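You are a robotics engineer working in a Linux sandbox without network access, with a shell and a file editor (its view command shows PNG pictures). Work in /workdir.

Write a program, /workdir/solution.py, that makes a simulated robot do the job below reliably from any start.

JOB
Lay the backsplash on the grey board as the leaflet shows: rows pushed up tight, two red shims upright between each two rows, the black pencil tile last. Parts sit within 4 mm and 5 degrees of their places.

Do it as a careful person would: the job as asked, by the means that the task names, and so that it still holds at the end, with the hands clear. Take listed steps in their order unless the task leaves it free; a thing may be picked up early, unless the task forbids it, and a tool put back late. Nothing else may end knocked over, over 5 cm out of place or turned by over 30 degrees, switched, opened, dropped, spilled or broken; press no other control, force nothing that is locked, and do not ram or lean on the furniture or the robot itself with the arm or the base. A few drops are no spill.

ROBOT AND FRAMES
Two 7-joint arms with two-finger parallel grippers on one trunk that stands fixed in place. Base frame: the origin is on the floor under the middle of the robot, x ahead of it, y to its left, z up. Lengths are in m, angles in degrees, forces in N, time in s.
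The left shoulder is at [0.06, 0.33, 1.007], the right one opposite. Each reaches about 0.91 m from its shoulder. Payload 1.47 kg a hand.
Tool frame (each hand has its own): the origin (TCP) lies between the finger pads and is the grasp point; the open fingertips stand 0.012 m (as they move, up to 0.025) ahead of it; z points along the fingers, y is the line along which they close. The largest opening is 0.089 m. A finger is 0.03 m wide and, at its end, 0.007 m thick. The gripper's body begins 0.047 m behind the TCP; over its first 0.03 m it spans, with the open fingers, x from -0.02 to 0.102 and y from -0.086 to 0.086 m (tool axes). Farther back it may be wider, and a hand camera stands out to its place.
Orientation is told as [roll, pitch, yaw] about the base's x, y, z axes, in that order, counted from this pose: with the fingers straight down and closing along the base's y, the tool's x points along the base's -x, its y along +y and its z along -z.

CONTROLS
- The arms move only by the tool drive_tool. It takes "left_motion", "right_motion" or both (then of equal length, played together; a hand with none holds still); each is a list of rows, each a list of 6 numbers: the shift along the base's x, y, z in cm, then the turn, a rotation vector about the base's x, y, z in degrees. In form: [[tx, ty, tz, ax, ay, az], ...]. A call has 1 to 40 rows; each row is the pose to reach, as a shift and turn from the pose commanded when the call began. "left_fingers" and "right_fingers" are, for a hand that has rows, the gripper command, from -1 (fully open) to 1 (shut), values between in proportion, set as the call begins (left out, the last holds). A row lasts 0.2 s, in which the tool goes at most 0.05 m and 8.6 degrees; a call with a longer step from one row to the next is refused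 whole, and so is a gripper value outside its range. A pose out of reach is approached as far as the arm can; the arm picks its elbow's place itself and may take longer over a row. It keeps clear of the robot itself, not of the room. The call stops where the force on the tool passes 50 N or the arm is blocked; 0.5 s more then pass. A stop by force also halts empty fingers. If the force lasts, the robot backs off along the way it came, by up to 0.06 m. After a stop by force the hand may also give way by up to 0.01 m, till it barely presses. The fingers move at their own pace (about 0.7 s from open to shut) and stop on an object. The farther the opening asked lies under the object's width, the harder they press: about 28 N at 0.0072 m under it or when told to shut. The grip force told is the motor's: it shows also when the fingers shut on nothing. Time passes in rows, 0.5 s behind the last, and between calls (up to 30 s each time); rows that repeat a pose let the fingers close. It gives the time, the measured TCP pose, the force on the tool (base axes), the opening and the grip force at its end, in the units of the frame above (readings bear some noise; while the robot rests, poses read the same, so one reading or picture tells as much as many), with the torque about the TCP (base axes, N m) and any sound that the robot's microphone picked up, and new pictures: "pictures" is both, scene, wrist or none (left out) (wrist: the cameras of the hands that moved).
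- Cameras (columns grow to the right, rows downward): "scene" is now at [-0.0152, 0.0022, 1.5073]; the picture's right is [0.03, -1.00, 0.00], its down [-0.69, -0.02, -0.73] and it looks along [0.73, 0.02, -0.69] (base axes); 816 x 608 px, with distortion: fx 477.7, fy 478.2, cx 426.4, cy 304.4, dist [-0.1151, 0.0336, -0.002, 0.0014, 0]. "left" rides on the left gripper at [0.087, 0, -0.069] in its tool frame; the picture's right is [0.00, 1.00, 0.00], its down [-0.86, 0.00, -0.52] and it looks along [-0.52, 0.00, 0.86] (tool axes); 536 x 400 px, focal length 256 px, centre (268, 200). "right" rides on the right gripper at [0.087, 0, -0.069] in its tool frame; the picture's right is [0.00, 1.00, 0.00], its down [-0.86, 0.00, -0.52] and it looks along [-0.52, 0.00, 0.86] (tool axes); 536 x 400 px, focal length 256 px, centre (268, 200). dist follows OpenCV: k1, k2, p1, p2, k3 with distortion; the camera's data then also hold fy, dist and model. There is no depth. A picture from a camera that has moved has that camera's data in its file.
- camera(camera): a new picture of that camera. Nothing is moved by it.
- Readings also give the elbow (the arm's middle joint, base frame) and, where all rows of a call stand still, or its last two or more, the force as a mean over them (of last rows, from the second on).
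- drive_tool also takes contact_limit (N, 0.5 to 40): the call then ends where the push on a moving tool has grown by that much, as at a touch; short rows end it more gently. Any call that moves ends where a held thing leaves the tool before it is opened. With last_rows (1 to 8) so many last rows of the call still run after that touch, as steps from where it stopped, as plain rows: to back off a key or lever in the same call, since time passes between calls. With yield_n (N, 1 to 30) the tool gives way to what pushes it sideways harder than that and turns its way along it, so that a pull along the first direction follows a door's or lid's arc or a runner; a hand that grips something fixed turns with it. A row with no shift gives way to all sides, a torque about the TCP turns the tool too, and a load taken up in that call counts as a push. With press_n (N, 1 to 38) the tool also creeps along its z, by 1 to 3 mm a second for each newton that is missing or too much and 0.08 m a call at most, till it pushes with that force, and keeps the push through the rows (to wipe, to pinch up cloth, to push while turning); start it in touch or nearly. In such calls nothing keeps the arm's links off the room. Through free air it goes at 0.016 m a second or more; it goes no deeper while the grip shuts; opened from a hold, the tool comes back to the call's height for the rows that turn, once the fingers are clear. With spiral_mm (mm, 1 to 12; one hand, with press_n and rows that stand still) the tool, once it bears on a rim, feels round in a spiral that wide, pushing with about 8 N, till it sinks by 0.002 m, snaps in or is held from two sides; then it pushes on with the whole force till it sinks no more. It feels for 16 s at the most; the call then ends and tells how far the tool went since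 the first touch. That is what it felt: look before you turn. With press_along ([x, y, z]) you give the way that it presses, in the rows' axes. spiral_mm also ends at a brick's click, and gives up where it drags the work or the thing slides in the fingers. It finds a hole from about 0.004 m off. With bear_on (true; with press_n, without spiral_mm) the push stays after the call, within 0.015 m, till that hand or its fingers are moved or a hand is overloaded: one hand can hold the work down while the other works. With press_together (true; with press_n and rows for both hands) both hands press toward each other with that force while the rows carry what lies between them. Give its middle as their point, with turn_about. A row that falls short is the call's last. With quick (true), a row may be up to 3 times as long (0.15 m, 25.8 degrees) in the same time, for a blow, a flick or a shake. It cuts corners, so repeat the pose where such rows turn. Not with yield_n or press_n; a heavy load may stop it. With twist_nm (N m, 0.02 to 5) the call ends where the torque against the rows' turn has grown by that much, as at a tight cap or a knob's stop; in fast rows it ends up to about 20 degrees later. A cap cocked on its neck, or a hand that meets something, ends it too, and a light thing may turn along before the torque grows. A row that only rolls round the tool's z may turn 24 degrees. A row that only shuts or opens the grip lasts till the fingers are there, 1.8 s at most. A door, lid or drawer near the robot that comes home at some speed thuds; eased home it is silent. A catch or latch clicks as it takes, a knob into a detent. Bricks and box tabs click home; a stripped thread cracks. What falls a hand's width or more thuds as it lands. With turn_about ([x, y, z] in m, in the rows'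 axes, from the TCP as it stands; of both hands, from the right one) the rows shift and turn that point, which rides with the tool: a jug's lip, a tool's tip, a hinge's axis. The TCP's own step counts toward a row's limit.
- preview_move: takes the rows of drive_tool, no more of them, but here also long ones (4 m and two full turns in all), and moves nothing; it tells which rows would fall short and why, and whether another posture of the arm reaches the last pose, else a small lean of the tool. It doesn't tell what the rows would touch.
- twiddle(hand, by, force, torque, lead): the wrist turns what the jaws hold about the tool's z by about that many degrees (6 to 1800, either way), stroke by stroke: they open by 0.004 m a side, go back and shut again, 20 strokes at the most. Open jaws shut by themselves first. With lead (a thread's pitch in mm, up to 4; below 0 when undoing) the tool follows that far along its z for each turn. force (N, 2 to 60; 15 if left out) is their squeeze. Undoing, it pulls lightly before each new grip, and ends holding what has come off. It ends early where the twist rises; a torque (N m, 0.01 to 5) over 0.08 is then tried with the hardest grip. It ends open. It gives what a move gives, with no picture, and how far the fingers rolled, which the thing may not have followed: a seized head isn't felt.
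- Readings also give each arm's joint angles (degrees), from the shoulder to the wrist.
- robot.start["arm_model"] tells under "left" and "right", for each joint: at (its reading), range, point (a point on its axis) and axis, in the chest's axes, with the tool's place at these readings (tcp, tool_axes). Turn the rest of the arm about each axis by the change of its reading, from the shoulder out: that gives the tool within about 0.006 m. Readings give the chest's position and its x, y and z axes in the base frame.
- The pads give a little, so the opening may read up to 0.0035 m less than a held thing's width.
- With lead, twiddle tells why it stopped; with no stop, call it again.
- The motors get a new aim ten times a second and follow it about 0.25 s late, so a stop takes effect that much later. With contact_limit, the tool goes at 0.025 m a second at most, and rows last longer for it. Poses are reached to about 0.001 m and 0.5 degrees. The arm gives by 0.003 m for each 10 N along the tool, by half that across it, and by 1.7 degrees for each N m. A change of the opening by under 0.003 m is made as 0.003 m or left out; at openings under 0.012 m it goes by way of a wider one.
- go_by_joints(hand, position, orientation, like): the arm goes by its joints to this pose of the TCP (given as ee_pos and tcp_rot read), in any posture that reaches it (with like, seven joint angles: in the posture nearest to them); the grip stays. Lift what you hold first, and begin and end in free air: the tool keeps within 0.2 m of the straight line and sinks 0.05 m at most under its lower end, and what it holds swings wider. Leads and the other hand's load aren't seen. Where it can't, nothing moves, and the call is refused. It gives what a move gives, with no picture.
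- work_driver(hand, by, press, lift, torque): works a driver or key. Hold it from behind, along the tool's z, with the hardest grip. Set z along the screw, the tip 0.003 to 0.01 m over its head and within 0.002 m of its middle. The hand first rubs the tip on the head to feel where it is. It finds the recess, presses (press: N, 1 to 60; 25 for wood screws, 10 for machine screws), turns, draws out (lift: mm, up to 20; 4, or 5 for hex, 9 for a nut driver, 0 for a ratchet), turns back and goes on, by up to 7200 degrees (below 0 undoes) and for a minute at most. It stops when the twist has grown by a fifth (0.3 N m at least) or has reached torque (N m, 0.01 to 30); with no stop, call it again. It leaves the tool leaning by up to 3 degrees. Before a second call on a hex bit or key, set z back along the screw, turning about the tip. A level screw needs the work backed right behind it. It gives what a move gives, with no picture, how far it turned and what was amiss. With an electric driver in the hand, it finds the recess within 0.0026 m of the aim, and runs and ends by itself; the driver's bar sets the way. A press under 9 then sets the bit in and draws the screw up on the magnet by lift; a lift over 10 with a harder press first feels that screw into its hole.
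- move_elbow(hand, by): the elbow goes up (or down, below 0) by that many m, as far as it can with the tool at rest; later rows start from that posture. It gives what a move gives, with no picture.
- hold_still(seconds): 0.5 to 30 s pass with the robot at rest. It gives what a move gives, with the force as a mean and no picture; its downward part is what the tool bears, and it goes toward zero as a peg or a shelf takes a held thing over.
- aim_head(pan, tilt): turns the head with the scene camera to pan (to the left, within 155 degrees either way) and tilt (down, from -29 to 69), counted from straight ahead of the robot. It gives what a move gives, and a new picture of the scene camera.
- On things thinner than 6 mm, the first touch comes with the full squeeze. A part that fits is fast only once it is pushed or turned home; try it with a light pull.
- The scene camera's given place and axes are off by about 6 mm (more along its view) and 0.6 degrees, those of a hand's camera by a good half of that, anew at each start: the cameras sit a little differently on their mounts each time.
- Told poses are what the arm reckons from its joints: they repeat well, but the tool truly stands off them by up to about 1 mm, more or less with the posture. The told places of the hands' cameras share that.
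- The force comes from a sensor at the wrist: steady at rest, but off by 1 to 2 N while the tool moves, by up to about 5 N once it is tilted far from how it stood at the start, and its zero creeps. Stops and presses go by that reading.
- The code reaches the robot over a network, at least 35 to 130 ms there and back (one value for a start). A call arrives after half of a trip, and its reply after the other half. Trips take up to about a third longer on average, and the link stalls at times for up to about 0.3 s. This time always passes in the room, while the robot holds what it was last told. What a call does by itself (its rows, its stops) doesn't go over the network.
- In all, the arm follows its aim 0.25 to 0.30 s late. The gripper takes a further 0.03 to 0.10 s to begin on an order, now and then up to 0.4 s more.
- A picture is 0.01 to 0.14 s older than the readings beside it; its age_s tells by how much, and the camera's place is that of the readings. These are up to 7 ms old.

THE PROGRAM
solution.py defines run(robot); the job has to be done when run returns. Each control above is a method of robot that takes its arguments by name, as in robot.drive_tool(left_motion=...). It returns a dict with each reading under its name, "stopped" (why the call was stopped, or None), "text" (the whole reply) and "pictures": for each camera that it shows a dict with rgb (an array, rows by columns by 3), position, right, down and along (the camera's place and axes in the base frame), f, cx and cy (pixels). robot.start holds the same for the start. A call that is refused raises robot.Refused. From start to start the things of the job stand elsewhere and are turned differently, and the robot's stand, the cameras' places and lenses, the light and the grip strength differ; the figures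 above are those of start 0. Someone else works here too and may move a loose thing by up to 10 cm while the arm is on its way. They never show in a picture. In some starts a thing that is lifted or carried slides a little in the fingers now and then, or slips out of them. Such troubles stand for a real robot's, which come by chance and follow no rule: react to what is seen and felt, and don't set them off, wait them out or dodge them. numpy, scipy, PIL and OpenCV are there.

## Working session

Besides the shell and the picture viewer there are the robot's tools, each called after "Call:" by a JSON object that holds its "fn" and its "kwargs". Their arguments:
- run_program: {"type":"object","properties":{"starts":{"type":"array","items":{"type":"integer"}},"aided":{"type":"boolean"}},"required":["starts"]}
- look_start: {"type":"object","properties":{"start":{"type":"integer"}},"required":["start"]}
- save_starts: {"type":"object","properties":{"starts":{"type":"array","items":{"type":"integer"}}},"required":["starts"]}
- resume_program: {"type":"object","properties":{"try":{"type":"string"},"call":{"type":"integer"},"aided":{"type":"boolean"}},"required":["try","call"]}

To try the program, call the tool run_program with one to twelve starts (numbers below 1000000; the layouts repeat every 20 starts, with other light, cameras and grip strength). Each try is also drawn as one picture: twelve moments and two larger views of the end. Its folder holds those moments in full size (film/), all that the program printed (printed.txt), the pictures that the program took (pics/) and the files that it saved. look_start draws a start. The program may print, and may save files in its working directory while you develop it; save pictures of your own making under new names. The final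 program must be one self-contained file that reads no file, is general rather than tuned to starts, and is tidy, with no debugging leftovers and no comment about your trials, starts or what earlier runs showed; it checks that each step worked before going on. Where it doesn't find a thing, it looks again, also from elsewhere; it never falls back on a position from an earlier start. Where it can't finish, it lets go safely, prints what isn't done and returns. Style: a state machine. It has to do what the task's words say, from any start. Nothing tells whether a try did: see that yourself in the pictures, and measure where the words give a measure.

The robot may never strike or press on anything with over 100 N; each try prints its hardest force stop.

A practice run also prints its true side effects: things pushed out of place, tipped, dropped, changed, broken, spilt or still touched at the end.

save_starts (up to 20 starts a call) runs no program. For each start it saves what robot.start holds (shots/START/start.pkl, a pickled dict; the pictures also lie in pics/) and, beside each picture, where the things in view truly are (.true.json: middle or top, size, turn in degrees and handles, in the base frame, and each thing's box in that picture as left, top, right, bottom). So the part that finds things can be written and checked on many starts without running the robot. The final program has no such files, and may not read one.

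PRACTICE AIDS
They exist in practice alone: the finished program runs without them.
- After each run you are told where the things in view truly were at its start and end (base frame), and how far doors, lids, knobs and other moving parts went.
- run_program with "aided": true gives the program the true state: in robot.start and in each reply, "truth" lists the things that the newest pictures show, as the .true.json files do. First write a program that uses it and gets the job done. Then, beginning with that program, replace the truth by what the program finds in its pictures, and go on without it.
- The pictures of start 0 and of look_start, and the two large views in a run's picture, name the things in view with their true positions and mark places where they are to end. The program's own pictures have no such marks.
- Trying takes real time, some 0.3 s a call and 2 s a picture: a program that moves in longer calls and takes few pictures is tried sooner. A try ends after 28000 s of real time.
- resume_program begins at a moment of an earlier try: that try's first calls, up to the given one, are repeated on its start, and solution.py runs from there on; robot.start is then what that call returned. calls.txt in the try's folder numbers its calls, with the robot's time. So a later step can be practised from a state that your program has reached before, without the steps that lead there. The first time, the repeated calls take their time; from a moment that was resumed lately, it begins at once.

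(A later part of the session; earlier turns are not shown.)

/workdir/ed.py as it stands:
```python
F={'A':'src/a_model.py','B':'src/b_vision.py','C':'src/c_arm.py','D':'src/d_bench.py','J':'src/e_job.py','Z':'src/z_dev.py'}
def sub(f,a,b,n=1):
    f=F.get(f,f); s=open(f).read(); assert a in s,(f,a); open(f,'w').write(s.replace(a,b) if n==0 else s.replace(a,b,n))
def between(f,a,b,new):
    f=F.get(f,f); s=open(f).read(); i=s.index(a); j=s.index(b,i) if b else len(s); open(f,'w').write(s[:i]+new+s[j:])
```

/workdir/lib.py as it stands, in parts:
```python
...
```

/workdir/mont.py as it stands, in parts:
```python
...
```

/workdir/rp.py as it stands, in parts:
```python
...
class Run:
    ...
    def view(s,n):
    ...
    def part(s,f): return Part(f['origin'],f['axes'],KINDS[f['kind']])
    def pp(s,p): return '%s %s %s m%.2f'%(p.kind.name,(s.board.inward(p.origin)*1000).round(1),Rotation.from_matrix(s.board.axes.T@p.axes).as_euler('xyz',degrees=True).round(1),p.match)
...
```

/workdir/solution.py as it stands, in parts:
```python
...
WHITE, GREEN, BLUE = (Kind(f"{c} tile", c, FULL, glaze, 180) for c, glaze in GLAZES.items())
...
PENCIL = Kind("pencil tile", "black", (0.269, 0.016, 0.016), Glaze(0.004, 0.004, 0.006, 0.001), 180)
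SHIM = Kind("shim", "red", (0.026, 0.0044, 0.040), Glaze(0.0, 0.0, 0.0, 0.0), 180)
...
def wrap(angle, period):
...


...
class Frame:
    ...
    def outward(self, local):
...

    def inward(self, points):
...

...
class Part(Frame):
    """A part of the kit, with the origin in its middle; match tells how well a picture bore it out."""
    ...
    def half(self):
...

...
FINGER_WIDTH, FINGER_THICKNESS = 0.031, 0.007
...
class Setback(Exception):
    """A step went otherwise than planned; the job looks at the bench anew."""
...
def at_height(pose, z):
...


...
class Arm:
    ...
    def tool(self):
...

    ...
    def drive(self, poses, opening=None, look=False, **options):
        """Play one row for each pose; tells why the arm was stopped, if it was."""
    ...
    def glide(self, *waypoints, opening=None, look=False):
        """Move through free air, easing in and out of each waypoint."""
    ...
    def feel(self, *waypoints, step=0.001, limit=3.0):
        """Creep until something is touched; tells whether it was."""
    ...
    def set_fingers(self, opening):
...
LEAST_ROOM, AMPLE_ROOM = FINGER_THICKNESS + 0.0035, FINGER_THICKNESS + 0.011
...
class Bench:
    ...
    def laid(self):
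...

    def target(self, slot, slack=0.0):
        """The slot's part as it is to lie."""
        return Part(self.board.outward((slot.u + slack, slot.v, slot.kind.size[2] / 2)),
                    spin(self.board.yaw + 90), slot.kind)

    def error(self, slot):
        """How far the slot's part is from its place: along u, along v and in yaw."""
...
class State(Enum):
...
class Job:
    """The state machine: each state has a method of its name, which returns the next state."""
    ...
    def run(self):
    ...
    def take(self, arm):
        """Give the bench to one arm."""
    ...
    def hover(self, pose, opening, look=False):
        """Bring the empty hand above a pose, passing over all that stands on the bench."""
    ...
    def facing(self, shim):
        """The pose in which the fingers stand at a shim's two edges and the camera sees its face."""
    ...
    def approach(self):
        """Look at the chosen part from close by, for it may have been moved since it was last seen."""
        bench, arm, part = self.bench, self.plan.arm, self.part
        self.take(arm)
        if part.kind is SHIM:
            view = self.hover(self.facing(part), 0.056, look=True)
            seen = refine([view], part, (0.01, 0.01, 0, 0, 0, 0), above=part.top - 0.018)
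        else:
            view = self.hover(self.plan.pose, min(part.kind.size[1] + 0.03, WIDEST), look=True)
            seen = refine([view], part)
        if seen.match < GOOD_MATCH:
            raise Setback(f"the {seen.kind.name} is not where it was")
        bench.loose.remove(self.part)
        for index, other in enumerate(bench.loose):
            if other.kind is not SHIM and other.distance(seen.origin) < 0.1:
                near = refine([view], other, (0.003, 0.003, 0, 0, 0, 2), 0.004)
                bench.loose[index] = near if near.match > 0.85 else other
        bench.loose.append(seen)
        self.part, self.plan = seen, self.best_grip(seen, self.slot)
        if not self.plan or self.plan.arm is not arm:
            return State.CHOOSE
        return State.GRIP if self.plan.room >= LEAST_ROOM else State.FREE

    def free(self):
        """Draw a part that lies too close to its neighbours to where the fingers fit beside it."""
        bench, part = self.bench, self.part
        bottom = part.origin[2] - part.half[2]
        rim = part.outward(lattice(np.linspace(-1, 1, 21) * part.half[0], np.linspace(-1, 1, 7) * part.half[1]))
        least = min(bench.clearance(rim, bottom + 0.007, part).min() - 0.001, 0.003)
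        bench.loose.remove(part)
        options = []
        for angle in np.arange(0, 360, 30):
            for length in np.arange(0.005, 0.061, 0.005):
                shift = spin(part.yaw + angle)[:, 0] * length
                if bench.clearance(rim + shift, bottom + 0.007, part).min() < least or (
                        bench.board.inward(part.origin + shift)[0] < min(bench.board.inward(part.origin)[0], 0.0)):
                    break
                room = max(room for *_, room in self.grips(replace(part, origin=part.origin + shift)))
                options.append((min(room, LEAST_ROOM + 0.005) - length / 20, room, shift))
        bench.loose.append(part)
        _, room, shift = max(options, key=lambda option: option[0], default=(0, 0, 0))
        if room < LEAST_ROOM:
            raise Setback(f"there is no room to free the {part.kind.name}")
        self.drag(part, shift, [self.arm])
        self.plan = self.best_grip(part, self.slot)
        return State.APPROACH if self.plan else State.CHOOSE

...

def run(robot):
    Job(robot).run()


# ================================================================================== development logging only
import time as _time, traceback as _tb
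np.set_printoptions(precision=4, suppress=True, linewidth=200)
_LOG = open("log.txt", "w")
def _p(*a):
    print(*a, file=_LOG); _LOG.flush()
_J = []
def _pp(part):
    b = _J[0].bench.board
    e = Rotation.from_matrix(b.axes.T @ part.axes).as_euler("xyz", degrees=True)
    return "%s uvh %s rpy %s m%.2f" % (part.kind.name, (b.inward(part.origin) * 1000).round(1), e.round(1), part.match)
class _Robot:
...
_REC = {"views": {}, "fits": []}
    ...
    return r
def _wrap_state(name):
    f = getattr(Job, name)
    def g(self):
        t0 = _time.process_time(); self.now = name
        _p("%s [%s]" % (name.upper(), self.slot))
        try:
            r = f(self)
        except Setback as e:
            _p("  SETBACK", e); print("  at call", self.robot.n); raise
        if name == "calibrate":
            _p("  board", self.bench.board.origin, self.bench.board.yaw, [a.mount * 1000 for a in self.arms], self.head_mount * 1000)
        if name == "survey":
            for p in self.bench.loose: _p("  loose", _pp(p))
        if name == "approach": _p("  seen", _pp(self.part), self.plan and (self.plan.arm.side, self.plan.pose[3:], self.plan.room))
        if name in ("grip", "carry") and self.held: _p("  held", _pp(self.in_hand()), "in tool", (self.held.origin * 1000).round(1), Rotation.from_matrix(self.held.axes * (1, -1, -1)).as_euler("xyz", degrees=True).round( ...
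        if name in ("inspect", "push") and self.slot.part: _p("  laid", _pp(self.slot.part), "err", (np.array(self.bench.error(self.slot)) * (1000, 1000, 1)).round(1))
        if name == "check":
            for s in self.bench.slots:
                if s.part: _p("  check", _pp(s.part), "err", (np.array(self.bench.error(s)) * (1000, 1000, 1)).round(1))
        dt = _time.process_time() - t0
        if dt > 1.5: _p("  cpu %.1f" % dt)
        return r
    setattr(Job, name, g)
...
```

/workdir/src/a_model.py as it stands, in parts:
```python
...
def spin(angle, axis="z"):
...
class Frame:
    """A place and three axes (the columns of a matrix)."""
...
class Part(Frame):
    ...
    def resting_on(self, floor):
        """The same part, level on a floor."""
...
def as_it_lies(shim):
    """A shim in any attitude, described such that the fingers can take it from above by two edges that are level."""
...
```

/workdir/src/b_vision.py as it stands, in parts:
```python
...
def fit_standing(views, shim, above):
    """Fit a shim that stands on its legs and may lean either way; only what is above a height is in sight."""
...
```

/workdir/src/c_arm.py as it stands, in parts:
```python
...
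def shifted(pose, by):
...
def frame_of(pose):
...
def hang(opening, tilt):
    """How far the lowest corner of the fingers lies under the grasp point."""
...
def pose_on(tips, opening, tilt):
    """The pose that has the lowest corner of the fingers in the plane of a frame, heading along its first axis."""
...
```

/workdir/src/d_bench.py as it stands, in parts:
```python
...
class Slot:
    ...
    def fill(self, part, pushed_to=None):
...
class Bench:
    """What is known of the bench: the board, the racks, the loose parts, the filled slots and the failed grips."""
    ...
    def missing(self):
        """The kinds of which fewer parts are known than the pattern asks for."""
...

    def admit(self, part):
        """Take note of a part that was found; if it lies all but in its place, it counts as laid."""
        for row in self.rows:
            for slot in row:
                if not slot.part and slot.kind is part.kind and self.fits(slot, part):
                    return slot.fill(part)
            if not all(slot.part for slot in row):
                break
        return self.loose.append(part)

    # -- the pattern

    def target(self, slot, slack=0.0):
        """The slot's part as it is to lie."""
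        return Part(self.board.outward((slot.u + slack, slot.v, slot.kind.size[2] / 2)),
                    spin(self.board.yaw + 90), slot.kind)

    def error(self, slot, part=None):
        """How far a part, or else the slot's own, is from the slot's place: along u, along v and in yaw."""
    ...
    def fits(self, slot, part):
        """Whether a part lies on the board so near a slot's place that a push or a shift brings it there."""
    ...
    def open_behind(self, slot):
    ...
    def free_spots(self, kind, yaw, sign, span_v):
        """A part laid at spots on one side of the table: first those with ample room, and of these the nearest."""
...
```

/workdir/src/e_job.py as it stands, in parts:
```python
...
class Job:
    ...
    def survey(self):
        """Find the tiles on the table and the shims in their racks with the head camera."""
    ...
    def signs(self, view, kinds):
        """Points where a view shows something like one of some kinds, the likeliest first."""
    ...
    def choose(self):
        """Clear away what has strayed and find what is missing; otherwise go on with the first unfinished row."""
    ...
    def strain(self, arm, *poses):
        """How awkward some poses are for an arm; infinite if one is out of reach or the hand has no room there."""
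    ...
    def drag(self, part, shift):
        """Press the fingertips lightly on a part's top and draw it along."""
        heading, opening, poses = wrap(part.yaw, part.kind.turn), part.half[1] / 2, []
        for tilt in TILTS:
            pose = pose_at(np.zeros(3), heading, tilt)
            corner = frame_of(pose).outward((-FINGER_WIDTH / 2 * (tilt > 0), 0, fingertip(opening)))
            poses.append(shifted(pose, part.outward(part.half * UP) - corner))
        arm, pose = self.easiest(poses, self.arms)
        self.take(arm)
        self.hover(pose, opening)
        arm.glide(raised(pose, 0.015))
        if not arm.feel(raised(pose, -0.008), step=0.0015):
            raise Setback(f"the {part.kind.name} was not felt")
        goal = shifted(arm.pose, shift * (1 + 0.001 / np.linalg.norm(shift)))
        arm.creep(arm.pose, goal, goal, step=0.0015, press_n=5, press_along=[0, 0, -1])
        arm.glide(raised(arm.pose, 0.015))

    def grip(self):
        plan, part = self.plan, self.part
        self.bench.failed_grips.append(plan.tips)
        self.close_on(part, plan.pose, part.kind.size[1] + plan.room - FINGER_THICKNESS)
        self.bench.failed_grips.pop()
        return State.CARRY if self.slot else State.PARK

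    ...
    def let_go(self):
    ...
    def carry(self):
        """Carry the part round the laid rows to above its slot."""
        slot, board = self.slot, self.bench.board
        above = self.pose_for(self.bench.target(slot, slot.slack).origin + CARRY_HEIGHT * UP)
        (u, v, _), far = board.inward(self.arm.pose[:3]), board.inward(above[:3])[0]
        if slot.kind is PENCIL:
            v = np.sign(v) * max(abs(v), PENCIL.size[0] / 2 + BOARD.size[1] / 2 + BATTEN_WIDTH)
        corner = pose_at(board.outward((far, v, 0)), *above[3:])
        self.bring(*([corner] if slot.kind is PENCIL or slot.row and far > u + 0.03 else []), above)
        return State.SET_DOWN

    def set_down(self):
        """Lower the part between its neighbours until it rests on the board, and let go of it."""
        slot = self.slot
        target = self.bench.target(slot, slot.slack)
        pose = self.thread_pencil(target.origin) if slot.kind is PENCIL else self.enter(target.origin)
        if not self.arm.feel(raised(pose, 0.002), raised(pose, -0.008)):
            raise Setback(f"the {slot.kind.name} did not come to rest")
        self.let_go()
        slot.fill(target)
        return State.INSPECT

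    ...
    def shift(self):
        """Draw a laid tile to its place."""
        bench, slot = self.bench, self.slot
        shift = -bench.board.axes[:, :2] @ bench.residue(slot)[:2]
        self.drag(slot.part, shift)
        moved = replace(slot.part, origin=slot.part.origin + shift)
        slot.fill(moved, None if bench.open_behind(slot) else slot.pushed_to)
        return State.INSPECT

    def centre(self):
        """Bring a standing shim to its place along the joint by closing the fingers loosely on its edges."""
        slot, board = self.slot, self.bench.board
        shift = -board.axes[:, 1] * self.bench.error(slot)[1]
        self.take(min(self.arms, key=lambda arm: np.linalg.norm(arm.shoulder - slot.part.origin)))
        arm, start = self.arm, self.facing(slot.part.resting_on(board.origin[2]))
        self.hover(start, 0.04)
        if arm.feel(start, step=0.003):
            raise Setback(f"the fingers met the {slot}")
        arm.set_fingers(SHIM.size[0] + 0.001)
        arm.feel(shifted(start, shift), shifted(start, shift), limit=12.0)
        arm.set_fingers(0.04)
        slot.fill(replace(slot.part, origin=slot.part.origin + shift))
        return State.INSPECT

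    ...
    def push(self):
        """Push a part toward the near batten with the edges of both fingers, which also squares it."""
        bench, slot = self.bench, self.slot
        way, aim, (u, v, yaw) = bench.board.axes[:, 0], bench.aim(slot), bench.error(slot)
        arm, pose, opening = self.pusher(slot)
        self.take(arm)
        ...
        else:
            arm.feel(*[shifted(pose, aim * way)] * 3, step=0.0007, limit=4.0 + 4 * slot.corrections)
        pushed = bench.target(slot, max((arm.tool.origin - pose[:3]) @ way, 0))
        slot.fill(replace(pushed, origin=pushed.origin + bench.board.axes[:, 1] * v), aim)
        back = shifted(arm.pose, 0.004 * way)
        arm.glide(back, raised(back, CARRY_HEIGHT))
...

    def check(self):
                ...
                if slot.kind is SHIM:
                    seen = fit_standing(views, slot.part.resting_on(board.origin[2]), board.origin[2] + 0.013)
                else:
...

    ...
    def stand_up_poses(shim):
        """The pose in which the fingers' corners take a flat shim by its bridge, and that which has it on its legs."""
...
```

```bash
cd /workdir && python3 - <<'E'
from ed import *
between('D','    def admit(self, part):','    # -- the pattern','''    def admit(self, part):
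        """Take note of a part that was found; if it lies all but in a place that is due, it counts as laid."""
        empty = [slot for slot in self.slots if not slot.part]
        slots = [slot for slot in empty if slot.row == empty[0].row and slot.kind is part.kind and self.fits(slot, part)]
        if slots:
            self.place(slots[0], part)
        else:
            self.loose.append(part)

    def place(self, slot, part):
        """Take note of a part in its slot; a tile is yet to be pushed, unless a later row stands behind it."""
        slot.fill(part, None if slot.kind is SHIM or self.open_behind(slot) else 0.0)

''')
sub('D','''    def target(self, slot, slack=0.0):
        """The slot's part as it is to lie."""
        return Part(self.board.outward((slot.u + slack, slot.v, slot.kind.size[2] / 2)),''','''    def target(self, slot, off_u=0.0, off_v=0.0):
        """The slot's part as it is to lie, or off that place by some amount."""
        return Part(self.board.outward((slot.u + off_u, slot.v + off_v, slot.kind.size[2] / 2)),''')
sub('J','''        moved = replace(slot.part, origin=slot.part.origin + shift)
        slot.fill(moved, None if bench.open_behind(slot) else slot.pushed_to)
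''','''        bench.place(slot, replace(slot.part, origin=slot.part.origin + shift))
''')
sub('J','''        slot.fill(target)
''','''        self.bench.place(slot, target)
''')
sub('J','''        pushed = bench.target(slot, max((arm.tool.origin - pose[:3]) @ way, 0))
        slot.fill(replace(pushed, origin=pushed.origin + bench.board.axes[:, 1] * v), aim)
''','''        slot.fill(bench.target(slot, max((arm.tool.origin - pose[:3]) @ way, 0), v), aim)
''')
sub('J','''                    seen = fit_standing(views, slot.part.resting_on(board.origin[2]), board.origin[2] + 0.013)''','''                    seen = fit_standing(views, bench.target(slot, 0, bench.error(slot)[1]), board.origin[2] + 0.013)''')
between('J','        slot, board = self.slot, self.bench.board\n        shift = -board','        self.hover(start, 0.04)','''        bench, slot = self.bench, self.slot
        shim, goal = bench.target(slot, 0, bench.error(slot)[1]), bench.target(slot)
        self.take(min(self.arms, key=lambda arm: np.linalg.norm(arm.shoulder - shim.origin)))
        arm, start = self.arm, self.facing(shim)
''')
sub('J','''        arm.feel(shifted(start, shift), shifted(start, shift), limit=12.0)
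        arm.set_fingers(0.04)
        slot.fill(replace(slot.part, origin=slot.part.origin + shift))
''','''        arm.feel(*[shifted(start, goal.origin - shim.origin)] * 2, limit=12.0)
        arm.set_fingers(0.04)
        bench.place(slot, goal)
''')
sub('J','''        self.let_go()
        arm.set_fingers(0.05)
''','''        arm.set_fingers(0.045)
        self.held = None
''')
sub('J','''wrap(part.yaw, part.kind.turn), part.half[1] / 2, []''','''wrap(part.yaw, 90), part.half[1] / 2, []''')
sub('J','''        return State.GRIP if self.plan.room >= LEAST_ROOM else State.FREE''','''        return State.GRIP if self.plan.room >= LEAST_ROOM or part.kind is SHIM else State.FREE''')
sub('J','''            raise Setback(f"there is no room to free the {part.kind.name}")
''','''            bench.loose.append(part)
            return State.GRIP
''')
sub('J','''part.kind.size[1] + plan.room - FINGER_THICKNESS)''','''part.kind.size[1] + max(plan.room, LEAST_ROOM) - FINGER_THICKNESS)''')

between('Z','def _wrap_state','def run(robot)','''def _truth():
    b = _J[0].bench.board
    return "; ".join("%s %s y%.0f t%.0f" % (t["name"], (b.inward(t["centre"]) * 1000).round(1), t["yaw"], t["tilt"]) for t in _J[0].robot.truth
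                     if _J[0]._near is not None and np.linalg.norm(np.array(t["centre"][:2]) - _J[0]._near[:2]) < 0.045)
def _wrap_state(name):
    f = getattr(Job, name)
    def g(self):
        t0 = _time.process_time(); self.now = name
        _p("%s [%s]" % (name.upper(), self.slot))
        try:
            r = f(self)
        except (Setback, self.robot.Refused) as e:
            _p("  SETBACK", e); _EV.append("%d:%s:%s" % (self.robot.n, name, str(e)[:60])); raise
        if name == "calibrate":
            _p("  board", self.bench.board.origin, self.bench.board.yaw, [a.mount * 1000 for a in self.arms], self.head_mount * 1000)
        if name == "survey":
            for p in self.bench.loose: _p("  loose", _pp(p))
        if name == "approach": _p("  seen", _pp(self.part), self.plan and (self.plan.arm.side, self.plan.pose[3:].round(1), self.plan.room))
        if name in ("inspect", "push") and self.slot.part: _p("  laid", _pp(self.slot.part), "err", (np.array(self.bench.error(self.slot)) * (1000, 1000, 1)).round(1))
        if name == "check":
            for s in self.bench.slots:
                if s.part: _p("  check", _pp(s.part), "err", (np.array(self.bench.error(s)) * (1000, 1000, 1)).round(1))
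        if name in ("free", "shift", "centre", "park", "stand_up") or name == "seek" and r is State.SURVEY: _EV.append("%d:%s" % (self.robot.n, name.upper()))
        dt = _time.process_time() - t0
        if dt > 1.5: _p("  cpu %.1f" % dt)
        return r
    setattr(Job, name, g)
_EV = []
for _s in State:
    if _s is not State.DONE: _wrap_state(_s.name.lower())
_examine = Job.examine
def _ex(self, point, kinds):
    n0 = self.robot.n; known = [(p.origin, p.axes, p.kind.name, p.kind.size) for p in self.bench.parts]
    r = _examine(self, point, kinds); self._near = r.origin if r else point
    _REC.setdefault("examined", []).append(dict(views=[n for n in _REC["views"] if n > n0], point=point, kinds=[k.name for k in kinds], known=known,
        racks={k: (p.origin, p.axes) for k, p in self.bench.racks.items()}, out=r and (r.origin, r.axes, r.kind.name, r.kind.size, r.match)))
    _p("  examined", (self.bench.board.inward(point) * 1000).round(), "->", r and (_pp(r), r.kind.size), "| TRUE", _truth())
    return r
Job.examine = _ex
# test of the recoveries: open the fingers at a random point of some carries
_DROP = dict(DROPS)
_bring = Job.bring
def _br(self, *waypoints):
    arm, kind = self.arm, self.held.kind
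    if self.now == "carry" and self._dropped.get(self.slot, 0) < 1 and self._rng.random() < _DROP.get(kind.colour, _DROP.get("tile", 0)):
        self._dropped[self.slot] = 1
        z = max(waypoints[-1][2], arm.pose[2] + 0.04); path = [at_height(p, z) for p in (arm.pose, *waypoints)]
        s = np.cumsum([0] + [np.linalg.norm((b - a)[:3]) + 1e-6 for a, b in zip(path, path[1:])])
        at = lambda d: np.array([np.interp(d, s, c) for c in np.array(path).T])
        d = s[-1] * self._rng.uniform(-0.1, 1.05); d = min(max(d, 0), s[-1])
        arm.glide(*[p for p, k in zip(path, s) if k < d], at(d))
        step = min(0.02, 6 / (1e-6 + max(np.linalg.norm((at(d + 0.001 * k + 0.001) - at(d + 0.001 * k))[3:]) for k in range(60)) / 0.001))
        arm.drive([at(d + step * k) for k in (1, 2, 3)], opening=arm.opening + 0.02)
        raise Setback("TEST drop of " + kind.name)
    return _bring(self, *waypoints)
Job.bring = _br
''')
between('Z','def run(robot)',None,'''def run(robot):
    r = _Robot(robot); j = Job(r); _J.append(j)
    j._dropped = {}; j._rng = np.random.default_rng(int(np.sum(robot.start["pictures"]["scene"]["rgb"], dtype=np.int64)))
    import builtins
    globals()["print"] = lambda *a: None if str(a[0]).startswith("Setback") else builtins.print(*a)
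    try:
        j.run()
    except Exception:
        _p(_tb.format_exc()); print(_tb.format_exc())
    if j.bench: _REC["board"] = (j.bench.board.origin, j.bench.board.axes)
    _pk.dump(_REC, open("rec.pkl", "wb"))
    _p("EVENTS", " | ".join(_EV))
    print("calls", r.n, "t", r.t, "setbacks", j.setbacks)
''')
E
cat > build.sh <<'E'
#!/bin/bash
# build.sh final | build.sh [drop rates, e.g. "tile=0.4,red=0.5,black=1"]
cd /workdir
if [ "$1" = final ]; then cat src/[a-y]_*.py > solution.py; else cat src/[a-z]_*.py | sed "s/dict(DROPS)/dict($1)/" > solution.py; fi
python3 -m py_compile solution.py && wc -l solution.py
E
sed -i 's/^KINDS=.*/KINDS={k.name:k for k in TILES+(SHIM,)}/' rp.py
./build.sh "tile=0.4,red=0.5,black=1"; python3 -m pyflakes solution.py 2>/dev/null | head; awk 'length>120{print FILENAME": "FNR}' src/[a-y]_*.py
```

```text
1673 solution.py
src/d_bench.py: 115
```

```bash
cd /workdir && cat > t_unit.py <<'E'
from rp import *
import types
R=Run('12.21'); n=[k for k in sorted(R.file) if 'scene' in R.file[k]][1]
rob=types.SimpleNamespace(start={}); j=Job(rob); j.bench=Bench(R.board); j.head_look=lambda:R.view(n)
t=time.time(); j.survey(); print(len(j.bench.loose),j.bench.missing(),j.bench.racks.keys(),time.time()-t)
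t=time.time(); print(j.choose(),j.slot,j.plan.arm.side,j.plan.pose,j.plan.room,time.time()-t)
tips=Frame(np.array([.5,.2,.75]),spin(30)); print(pose_on(tips,0.05,20),hang(0.05,20))
tips=Frame(np.array([.5,.2,.75]),spin(30)@spin(15,'x')@spin(10,'y')); print(pose_on(tips,0.05,0))
for sg,arm in zip((1,-1),j.arms):
    t=time.time(); s=j.bench.free_spots(FLAT_SHIM,R.board.yaw+90*sg,sg,(0.28,0.41))[0]; print(R.pp(s),time.time()-t)
    P=list(j.stand_up_poses(s)); print([(R.board.inward(p[:3])*1000,p[3:]) for p in P],j.strain(arm,*P))
    h=Part(frame_of(P[0]).inward(s.origin),frame_of(P[0]).axes.T@s.axes,s.kind); T=frame_of(P[1]); print(R.board.inward(T.outward(h.origin))*1000,(T.axes@h.axes).round(2))
    t=time.time(); print(R.pp(j.bench.free_spots(WHITE,0,sg,(0.22,0.55))[0]),R.pp(j.bench.free_spots(PENCIL,0,sg,(0.22,0.55))[0]),time.time()-t)
for e in ((90,0,20),(-90,0,20),(60,0,0),(40,0,0),(0,90,0),(180,0,0),(10,0,0)):
    p=as_it_lies(Part(np.zeros(3),Rotation.from_euler('xyz',e,degrees=True).as_matrix(),SHIM)); print(e,p.kind.size,p.kind is FLAT_SHIM,p.axes[:,0].round(2),p.axes[:,2].round(2),np.linalg.det(p.axes).round(2))
# lost part signs
for st,kind in ((24,SHIM),(27,BLUE)):
    R=Run(f'12.{st}'); n=[k for k in sorted(R.file) if 'scene' in R.file[k]][-1]; j.bench=Bench(R.board)
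    t=time.time(); print([(R.board.inward(p)*1000).round() for p in j.signs(R.view(n),[kind])],time.time()-t)
E
python3 t_unit.py
```

```text
19 [] dict_keys([-1, 1]) 1.5652329921722412
State.APPROACH white tile of row 1 at +82 mm left [ 0.3411  0.3291  0.7656 -7.9663  0.      0.    ] 0.018 0.19699311256408691
[ 0.5    0.2    0.777 30.    20.     0.   ] 0.02700821176170235
[  0.5064   0.1969   0.772   32.613   -9.6559 -15.2207]
shim [ 70.  370.   -8.8] [ 0.  0. 90.] m0.90 0.05003547668457031
[(array([ 70.    , 356.8425,  19.2081]), array([-90.1266, -25.    ,   0.    ])), (array([ 70.    , 398.0081,  22.1575]), array([-90.1266,  65.    ,   0.    ]))] -2.5
[ 70. 370.   9.] [[-0. -1.  0.]
 [ 0.  0.  1.]
 [-1.  0. -0.]]
white tile [177.5 490.   -6. ] [0.  0.  0.1] m0.90 pencil tile [124.5 520.   -3. ] [0.  0.  0.1] m0.90 0.16019129753112793
shim [ 100.  -385.    -8.8] [  0.   0. -90.] m0.90 0.04521298408508301
[(array([ 100.    , -371.8425,   19.2081]), array([ 89.8734, -25.    ,   0.    ])), (array([ 100.    , -413.0081,   22.1575]), array([89.8734, 65.    ,  0.    ]))] -2.5
[ 100. -385.    9.] [[ 0.  1. -0.]
 [ 0. -0. -1.]
 [-1.  0. -0.]]
white tile [  72.5 -490.    -6. ] [0.  0.  0.1] m0.90 pencil tile [ 124.5 -490.    -3. ] [0.  0.  0.1] m0.90 0.14804458618164062
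(90, 0, 20) (0.04, 0.026, 0.0044) True [-0.34  0.94 -0.  ] [-0.  0.  1.] 1.0
(-90, 0, 20) (0.04, 0.026, 0.0044) True [ 0.34 -0.94 -0.  ] [ 0. -0.  1.] 1.0
(60, 0, 0) (0.04, 0.026, 0.0044) True [-0.    0.87 -0.5 ] [0.   0.5  0.87] 1.0
(40, 0, 0) (0.0044, 0.026, 0.04) False [-0.   -0.77 -0.64] [ 0.   -0.64  0.77] 1.0
(0, 90, 0) (0.0044, 0.04, 0.026) False [-0. -1. -0.] [-0. -0.  1.] 1.0
(180, 0, 0) (0.0044, 0.026, 0.04) False [-0.  1. -0.] [-0.  0.  1.] 1.0
(10, 0, 0) (0.026, 0.0044, 0.04) False [1. 0. 0.] [ 0.   -0.17  0.98] 1.0
[array([281., 417.,   0.]), array([ 311., -363.,    0.]), array([123., 111.,  -0.]), array([ 123., -118.,   -0.]), array([  67., -118.,   -0.]), array([ 67., 111.,  -0.])] 0.1101381778717041
[array([ 194., -410.,    2.]), array([140., -24.,   2.]), array([  28., -110.,    2.])] 0.15378355979919434
```

```bash
cd /workdir && ls && wc -l src/*.py solution.py && cat build.sh
```

```text
__pycache__
ba.py
build.sh
cs.py
ed.py
head.py
kin.py
leaf.py
lg.sh
lib.py
m1.py
m2.py
m3.py
mont.py
mount_left.npy
mount_right.npy
old
pics
rp.py
runs
sb.sh
shots
solution.py
src
start0
t1.py
t2.py
t_chk.py
t_det.py
t_err.py
t_fit.py
t_hand.py
t_ik.py
t_leaf.py
t_log.py
t_shim.py
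t_slide.py
t_unit.py
tri.py
v
   141 src/a_model.py
   279 src/b_vision.py
   194 src/c_arm.py
   217 src/d_bench.py
   722 src/e_job.py
   120 src/z_dev.py
  1673 solution.py
  3346 total
#!/bin/bash
# build.sh final | build.sh [drop rates, e.g. "tile=0.4,red=0.5,black=1"]
cd /workdir
if [ "$1" = final ]; then cat src/[a-y]_*.py > solution.py; else cat src/[a-z]_*.py | sed "s/dict(DROPS)/dict($1)/" > solution.py; fi
python3 -m py_compile solution.py && wc -l solution.py
```

```bash
cd /workdir && cat src/a_model.py src/c_arm.py
```

```text
"""Lay the backsplash sample on the grey board with two arms.

The head camera finds the board and the parts.  Each hand camera is calibrated on the board's screws and then
measures every part before the grip and after the release.  A row is laid a finger's width from the one before it,
two shims go into that gap, and the row is pushed up tight and measured.  The pencil tile comes last.

A part that was moved or has slipped from the fingers is searched for and looked at from three sides.  If it lies
askew or in the way, it is first put down on a free spot of the table; a fallen shim is stood on its legs there.

Lengths are in metres, angles in degrees.  Board coordinates: u runs away from the inner face of the near batten,
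v to the left of the board's middle, h upward from the grey face.
"""
from collections import Counter, namedtuple
from dataclasses import dataclass, replace
from enum import Enum, auto
from itertools import cycle, product

import cv2
import numpy as np
from scipy.optimize import least_squares
from scipy.spatial.transform import Rotation

# ---------------------------------------------------------------------------------------------------- the kit

# How a part's colour shows: the height down to which the sides have it, the doubt in that height, the radius of the
# upper edges, and the width of the bare rim around it.
Glaze = namedtuple("Glaze", "foot doubt radius rim")
# size: length, width, height.  turn: the angle after which the outline is the same again.
# depth: how far below the upper face the fingertips go.
Kind = namedtuple("Kind", "name colour size glaze turn depth", defaults=(180, 0.0075))

FULL, HALF = (0.105, 0.050, 0.010), (0.050, 0.050, 0.010)
GLAZES = {"white": Glaze(0.008, 0.003, 0.0025, 0.0),
          "green": Glaze(0.0055, 0.003, 0.0025, 0.0),
          "blue": Glaze(0.0055, 0.003, 0.0025, 0.0)}
WHITE, GREEN, BLUE = (Kind(f"{c} tile", c, FULL, glaze) for c, glaze in GLAZES.items())
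WHITE_HALF, GREEN_HALF, BLUE_HALF = (Kind(f"{c} half tile", c, HALF, glaze, 90) for c, glaze in GLAZES.items())
PENCIL = Kind("pencil tile", "black", (0.269, 0.016, 0.016), Glaze(0.004, 0.004, 0.006, 0.001), depth=0.0125)
TILES = (WHITE, GREEN, BLUE, WHITE_HALF, GREEN_HALF, BLUE_HALF, PENCIL)
BOARD = Kind("board", "grey", (0.275, 0.271, 0.011), Glaze(0.011, 0.0, 0.0, 0.0))

# A shim is shaped like a U and stands on its legs.  When it lies flat, its first axis points to the legs' ends.
SHIM = Kind("shim", "red", (0.026, 0.0044, 0.040), Glaze(0.0, 0.0, 0.0, 0.0), depth=0.018)
FLAT_SHIM = SHIM._replace(size=(0.040, 0.026, 0.0044), depth=0.0037)
CORNERS = np.array(list(product((-1, 1), repeat=3)))
SHIM_BLOCKS = np.array([CORNERS * (0.004, 0.0022, 0.020) + (-0.009, 0, 0),
                        CORNERS * (0.004, 0.0022, 0.020) + (0.009, 0, 0),
                        CORNERS * (0.013, 0.0022, 0.007) + (0, 0, 0.013)])

# The leaflet's rows, from the near batten on: each tile with the v of its middle.
ROWS = (((WHITE, 0.0825), (GREEN, -0.0275), (BLUE_HALF, -0.110)),
        ((GREEN_HALF, 0.110), (WHITE, 0.0275), (WHITE, -0.0825)),
        ((BLUE, 0.0825), (WHITE, -0.0275), (GREEN_HALF, -0.110)),
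        ((WHITE_HALF, 0.110), (BLUE, 0.0275), (WHITE, -0.0825)))
SHIM_V = 0.110
JOINT = SHIM.size[1]
PITCH = FULL[1] + JOINT

BOARD_HEIGHT = 0.751          # nominal; each hand feels for the true height
BATTEN_WIDTH, BATTEN_HEIGHT = 0.018, 0.008
SCREWS = np.array([(u, v, 0.0085) for u in (-0.009, 0.130, 0.2605) for v in (-0.1445, 0.1445)])
RACK, RACK_FLOOR = (0.028, 0.164, 0.022), 0.004

UP = np.array([0.0, 0.0, 1.0])


def spin(angle, axis="z"):
    return Rotation.from_euler(axis, angle, degrees=True).as_matrix()


def wrap(angle, period):
    return (angle + period / 2) % period - period / 2


def lattice(first, second, third=0.0):
    """Points (first[i], second[j], third) as an array of rows and columns."""
    return np.stack(np.broadcast_arrays(np.asarray(first)[:, None], np.asarray(second)[None, :], third), -1)


@dataclass(eq=False)
class Frame:
    """A place and three axes (the columns of a matrix)."""
    origin: np.ndarray
    axes: np.ndarray

    def outward(self, local):
        return np.asarray(local) @ self.axes.T + self.origin

    def inward(self, points):
        return (np.asarray(points) - self.origin) @ self.axes

    @property
    def yaw(self):
        return np.degrees(np.arctan2(self.axes[1, 0], self.axes[0, 0]))


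@dataclass(eq=False)
class Part(Frame):
    """A part of the kit, with the origin in its middle; match tells how well the pictures bore it out."""
    kind: Kind
    match: float = 0.9

    @property
    def half(self):
        return np.array(self.kind.size) / 2

    @property
    def top(self):
        """The height of the highest corner."""
        return self.origin[2] + abs(self.axes[2]) @ self.half

    @property
    def footprint(self):
        """Points all over the part, a little above its underside."""
        along, across = np.linspace(-1, 1, 21) * self.half[0], np.linspace(-1, 1, 7) * self.half[1]
        return self.outward(lattice(along, across, 0.004 - self.half[2]))

    def distance(self, points):
        """Distance of points from the part's outline seen from above; negative inside."""
        flat = np.array(points, float)
        flat[..., 2] = self.origin[2]
        beyond = np.abs(self.inward(flat)[..., :2]) - self.half[:2]
        return np.linalg.norm(np.maximum(beyond, 0), axis=-1) + np.minimum(beyond.max(-1), 0)

    def resting_on(self, floor):
        """The same part, level on a floor."""
        return replace(self, origin=np.append(self.origin[:2], floor + self.half[2]), axes=spin(self.yaw))


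def as_it_lies(shim):
    """A shim in any attitude, described such that the fingers can take it from above by two edges that are level."""
    slopes = abs(shim.axes[2])
    if shim.axes[2, 2] > 0.9:
        return shim
    closing = 0 if slopes[0] < max(slopes[2], 0.1) else 2
    along, upward = sorted({0, 1, 2} - {closing}, key=lambda axis: slopes[axis])
    first, third = -shim.axes[:, along], shim.axes[:, upward] * np.sign(shim.axes[2, upward])
    size = tuple(SHIM.size[axis] for axis in (along, closing, upward))
    kind = FLAT_SHIM if size == FLAT_SHIM.size else SHIM._replace(size=size, depth=min(0.84 * size[2], 0.0075))
    return replace(shim, axes=np.column_stack([first, np.cross(third, first), third]), kind=kind)


# ------------------------------------------------------------------------------------------------------- arms
# A pose is (x, y, z, heading, tilt, roll).  The heading points from the fingers to the hand camera.  The tilt leans
# the hand away from that side, about the line along which the fingers close, and the roll leans it along that line.

WIDEST = 0.0889
FINGER_WIDTH, FINGER_THICKNESS = 0.031, 0.007
EASY_STRETCH, LONGEST_STRETCH = 0.615, 0.651          # from the shoulder to the wrist


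class Setback(Exception):
    """A step went otherwise than planned; the job looks at the bench anew."""


def pose_at(point, heading, tilt=0.0, roll=0.0):
    return np.append(point, (heading, tilt, roll))


def shifted(pose, by):
    return pose + pose_at(by, 0)


def raised(pose, by):
    return shifted(pose, by * UP)


def at_height(pose, z):
    return raised(pose, z - pose[2])


def tool_frame(position, orientation):
    return Frame(np.array(position, float),
                 Rotation.from_euler("xyz", orientation, degrees=True).as_matrix() * (-1, 1, -1))


def frame_of(pose):
    return tool_frame(pose[:3], (pose[5], pose[4], pose[3] + 180))


def pose_of(tool):
    roll, tilt, yaw = Rotation.from_matrix(tool.axes * (-1, 1, -1)).as_euler("xyz", degrees=True)
    return pose_at(tool.origin, wrap(yaw - 180, 360), tilt, roll)


def fingertip(opening):
    """How far the fingertips stand ahead of the grasp point."""
    return np.interp(opening, (0, 0.004, 0.018, 0.031, 0.05, 0.067, 0.089),
                     (0.0245, 0.0251, 0.0257, 0.0251, 0.0231, 0.0198, 0.0127))


def hang(opening, tilt):
    """How far the lowest corner of the fingers lies under the grasp point."""
    return fingertip(opening) * np.cos(np.radians(tilt)) + FINGER_WIDTH / 2 * abs(np.sin(np.radians(tilt)))


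def pose_on(tips, opening, tilt):
    """The pose that has the lowest corner of the fingers in the plane of a frame, heading along its first axis."""
    return pose_of(Frame(tips.outward(hang(opening, tilt) * UP), tips.axes @ frame_of(pose_at(UP, 0, tilt)).axes))


class Arm:
    """One arm with its gripper and camera.  It keeps track of the pose that the motors were last told."""

    def __init__(self, robot, side):
        self.robot, self.side = robot, side
        self.sign = 1 if side == "left" else -1
        self.shoulder = np.array([0.06, 0.33 * self.sign, 1.007])
        self.rest_pose = pose_at((0.30, 0.42 * self.sign, 1.02), 0)
        self.reply = robot.start
        self.pose = self.told = self.grey = None
        self.mount = np.zeros(6)

    def reading(self, name):
        return np.array(self.reply[f"{self.side}_{name}"], float)

    @property
    def tool(self):
        return tool_frame(self.reading("ee_pos"), self.reading("tcp_rot"))

    @property
    def opening(self):
        return float(self.reading("grip_width"))

    @property
    def twist(self):
        """How far the upper arm is turned about its length; this drifts as the arm picks its elbow's place."""
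        return abs(self.reading("joint angles")[2])

    def holds(self, width):
        """Whether the shut fingers have stopped on a thing of this width."""
        return abs(self.opening - width + 0.0005) < 0.0025

    def handy(self, heading):
        """Of a heading and its opposite, the one that suits the wrist."""
        return wrap(heading + 20 * self.sign, 180) - 20 * self.sign

    def stretch(self, pose):
        """The distance from the shoulder to the wrist joint at a pose."""
        axis = frame_of(pose).axes[:, 2]
        flange = pose[:3] - 0.247 * axis - self.shoulder
        across = flange - (flange @ axis) * axis
        return np.linalg.norm(flange - 0.076 * across / np.linalg.norm(across))

    def home(self):
        """Go by the joints to the resting pose, with the elbow up and the wrist in the middle of its range."""
        self.reply = self.robot.go_by_joints(hand=self.side, position=self.rest_pose[:3].tolist(),
                                             orientation=[0, 0, 180], like=[-20, -45, 0, 145, 0, 80, -20])
        self.pose, self.told = self.rest_pose, frame_of(self.rest_pose)
        if np.linalg.norm(self.tool.origin - self.pose[:3]) > 0.005:
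            self.pose, self.told = pose_of(self.tool), self.tool

    def rest(self):
        """Leave the bench free for the other arm and for the head camera, and undo a twisted posture."""
        if not np.allclose(self.pose, self.rest_pose):
            self.glide(at_height(self.pose, max(self.pose[2], 0.85)), self.rest_pose)
            if self.twist > 45:
                self.home()

    def drive(self, poses, opening=None, look=False, **options):
        """Play one row for each pose; tells why the arm was stopped, if it was."""
        if opening is not None:
            options[f"{self.side}_fingers"] = float(np.clip(1 - 2 * opening / WIDEST, -1, 1))
        while poses:
            count = 1
            while count < min(len(poses), 40) and abs(poses[count][3] - self.pose[3]) < 150:
                count += 1
            batch, poses = poses[:count], poses[count:]
            options[f"{self.side}_motion"] = [
                np.append((tool.origin - self.told.origin) * 100,
                          Rotation.from_matrix(tool.axes @ self.told.axes.T).as_rotvec(degrees=True)).tolist()
                for tool in map(frame_of, batch)]
            self.reply = self.robot.drive_tool(pictures="wrist" if look and not poses else "none", **options)
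            self.follow(batch, bearing="press_n" in options)
            if "left the tool" in (self.reply["stopped"] or ""):
                raise Setback(f"a part slipped from the {self.side} hand")
            if self.reply["stopped"]:
                return self.reply["stopped"]
        return None

    def follow(self, batch, bearing):
        """Bring the record of the told pose up to date after a call."""
        tool, self.pose, path = self.tool, batch[-1], np.array([self.pose] + batch)
        if self.reply["stopped"]:
            path = np.concatenate([np.linspace(a, b, 20) for a, b in zip(path, path[1:])])
            misses = wrap(path - pose_of(tool), 360) * np.repeat((1, 0.002), 3)
            self.pose = path[np.linalg.norm(misses, axis=1).argmin()]
        self.told = frame_of(self.pose)
        if not bearing and np.linalg.norm(self.reading("ft_force")) < 3.5:
            error = tool.origin - self.told.origin
            self.told = Frame(self.told.origin + error * np.where(abs(error) > 0.0015, 1, 0.2), self.told.axes)
            if Rotation.from_matrix(tool.axes @ self.told.axes.T).magnitude() > np.radians(0.9):
                self.told.axes = tool.axes

    def glide(self, *waypoints, opening=None, look=False):
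        """Move through free air, easing in and out of each waypoint."""
        poses, start = [], self.pose
        for goal in waypoints:
            change = goal - start
            count = int(np.ceil(max(np.linalg.norm(change[:3]) / 0.028, np.linalg.norm(change[3:]) / 5.2)))
            shares = np.linspace(0, 1, count + (count == 1) + 1)[1:]
            poses += [start + change * s * s * (3 - 2 * s) for s in shares]
            start = goal
        stopped = self.drive(poses + [start], opening, look)
        if stopped:
            raise Setback(f"the {self.side} arm was stopped: {stopped}")
        if np.linalg.norm(self.tool.origin - start[:3]) > 0.008:
            raise Setback(f"the {self.side} arm fell short of its aim")
        return self.view() if look else None

    def creep(self, *waypoints, step=0.001, **options):
        """Move slowly along straight lines; tells why the arm was stopped, if it was."""
        poses, start = [], self.pose
        for goal in waypoints:
            change = goal - start
            count = int(np.ceil(max(np.linalg.norm(change[:3]) / step, np.linalg.norm(change[3:]) / 0.7, 1)))
            poses += list(np.linspace(start, goal, count + 1)[1:])
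            start = goal
        return self.drive(poses, **options)

    def feel(self, *waypoints, step=0.001, limit=3.0):
        """Creep until something is touched; tells whether it was."""
        return bool(self.creep(*waypoints, step=step, contact_limit=limit))

    def set_fingers(self, opening):
        self.drive([self.pose] * 4, opening)

    def view(self):
        """The hand camera's picture in the last reply, with the fingers masked."""
        gap, tip = self.opening / 2 - 0.001, fingertip(self.opening)
        blocks = ((0.0165, 0.0135, -0.03, tip + 0.001), (0.020, 0.024, -0.04, -0.008), (0.020, 0.035, -0.05, -0.028))
        hidden = [self.tool.outward([(x, sign * y, z) for x in (-half, half) for y in (gap, gap + thick) for z in zs])
                  for sign in (-1, 1) for half, thick, *zs in blocks]
        return View(self.reply["pictures"][self.side], self.mount, self.grey, hidden)
```

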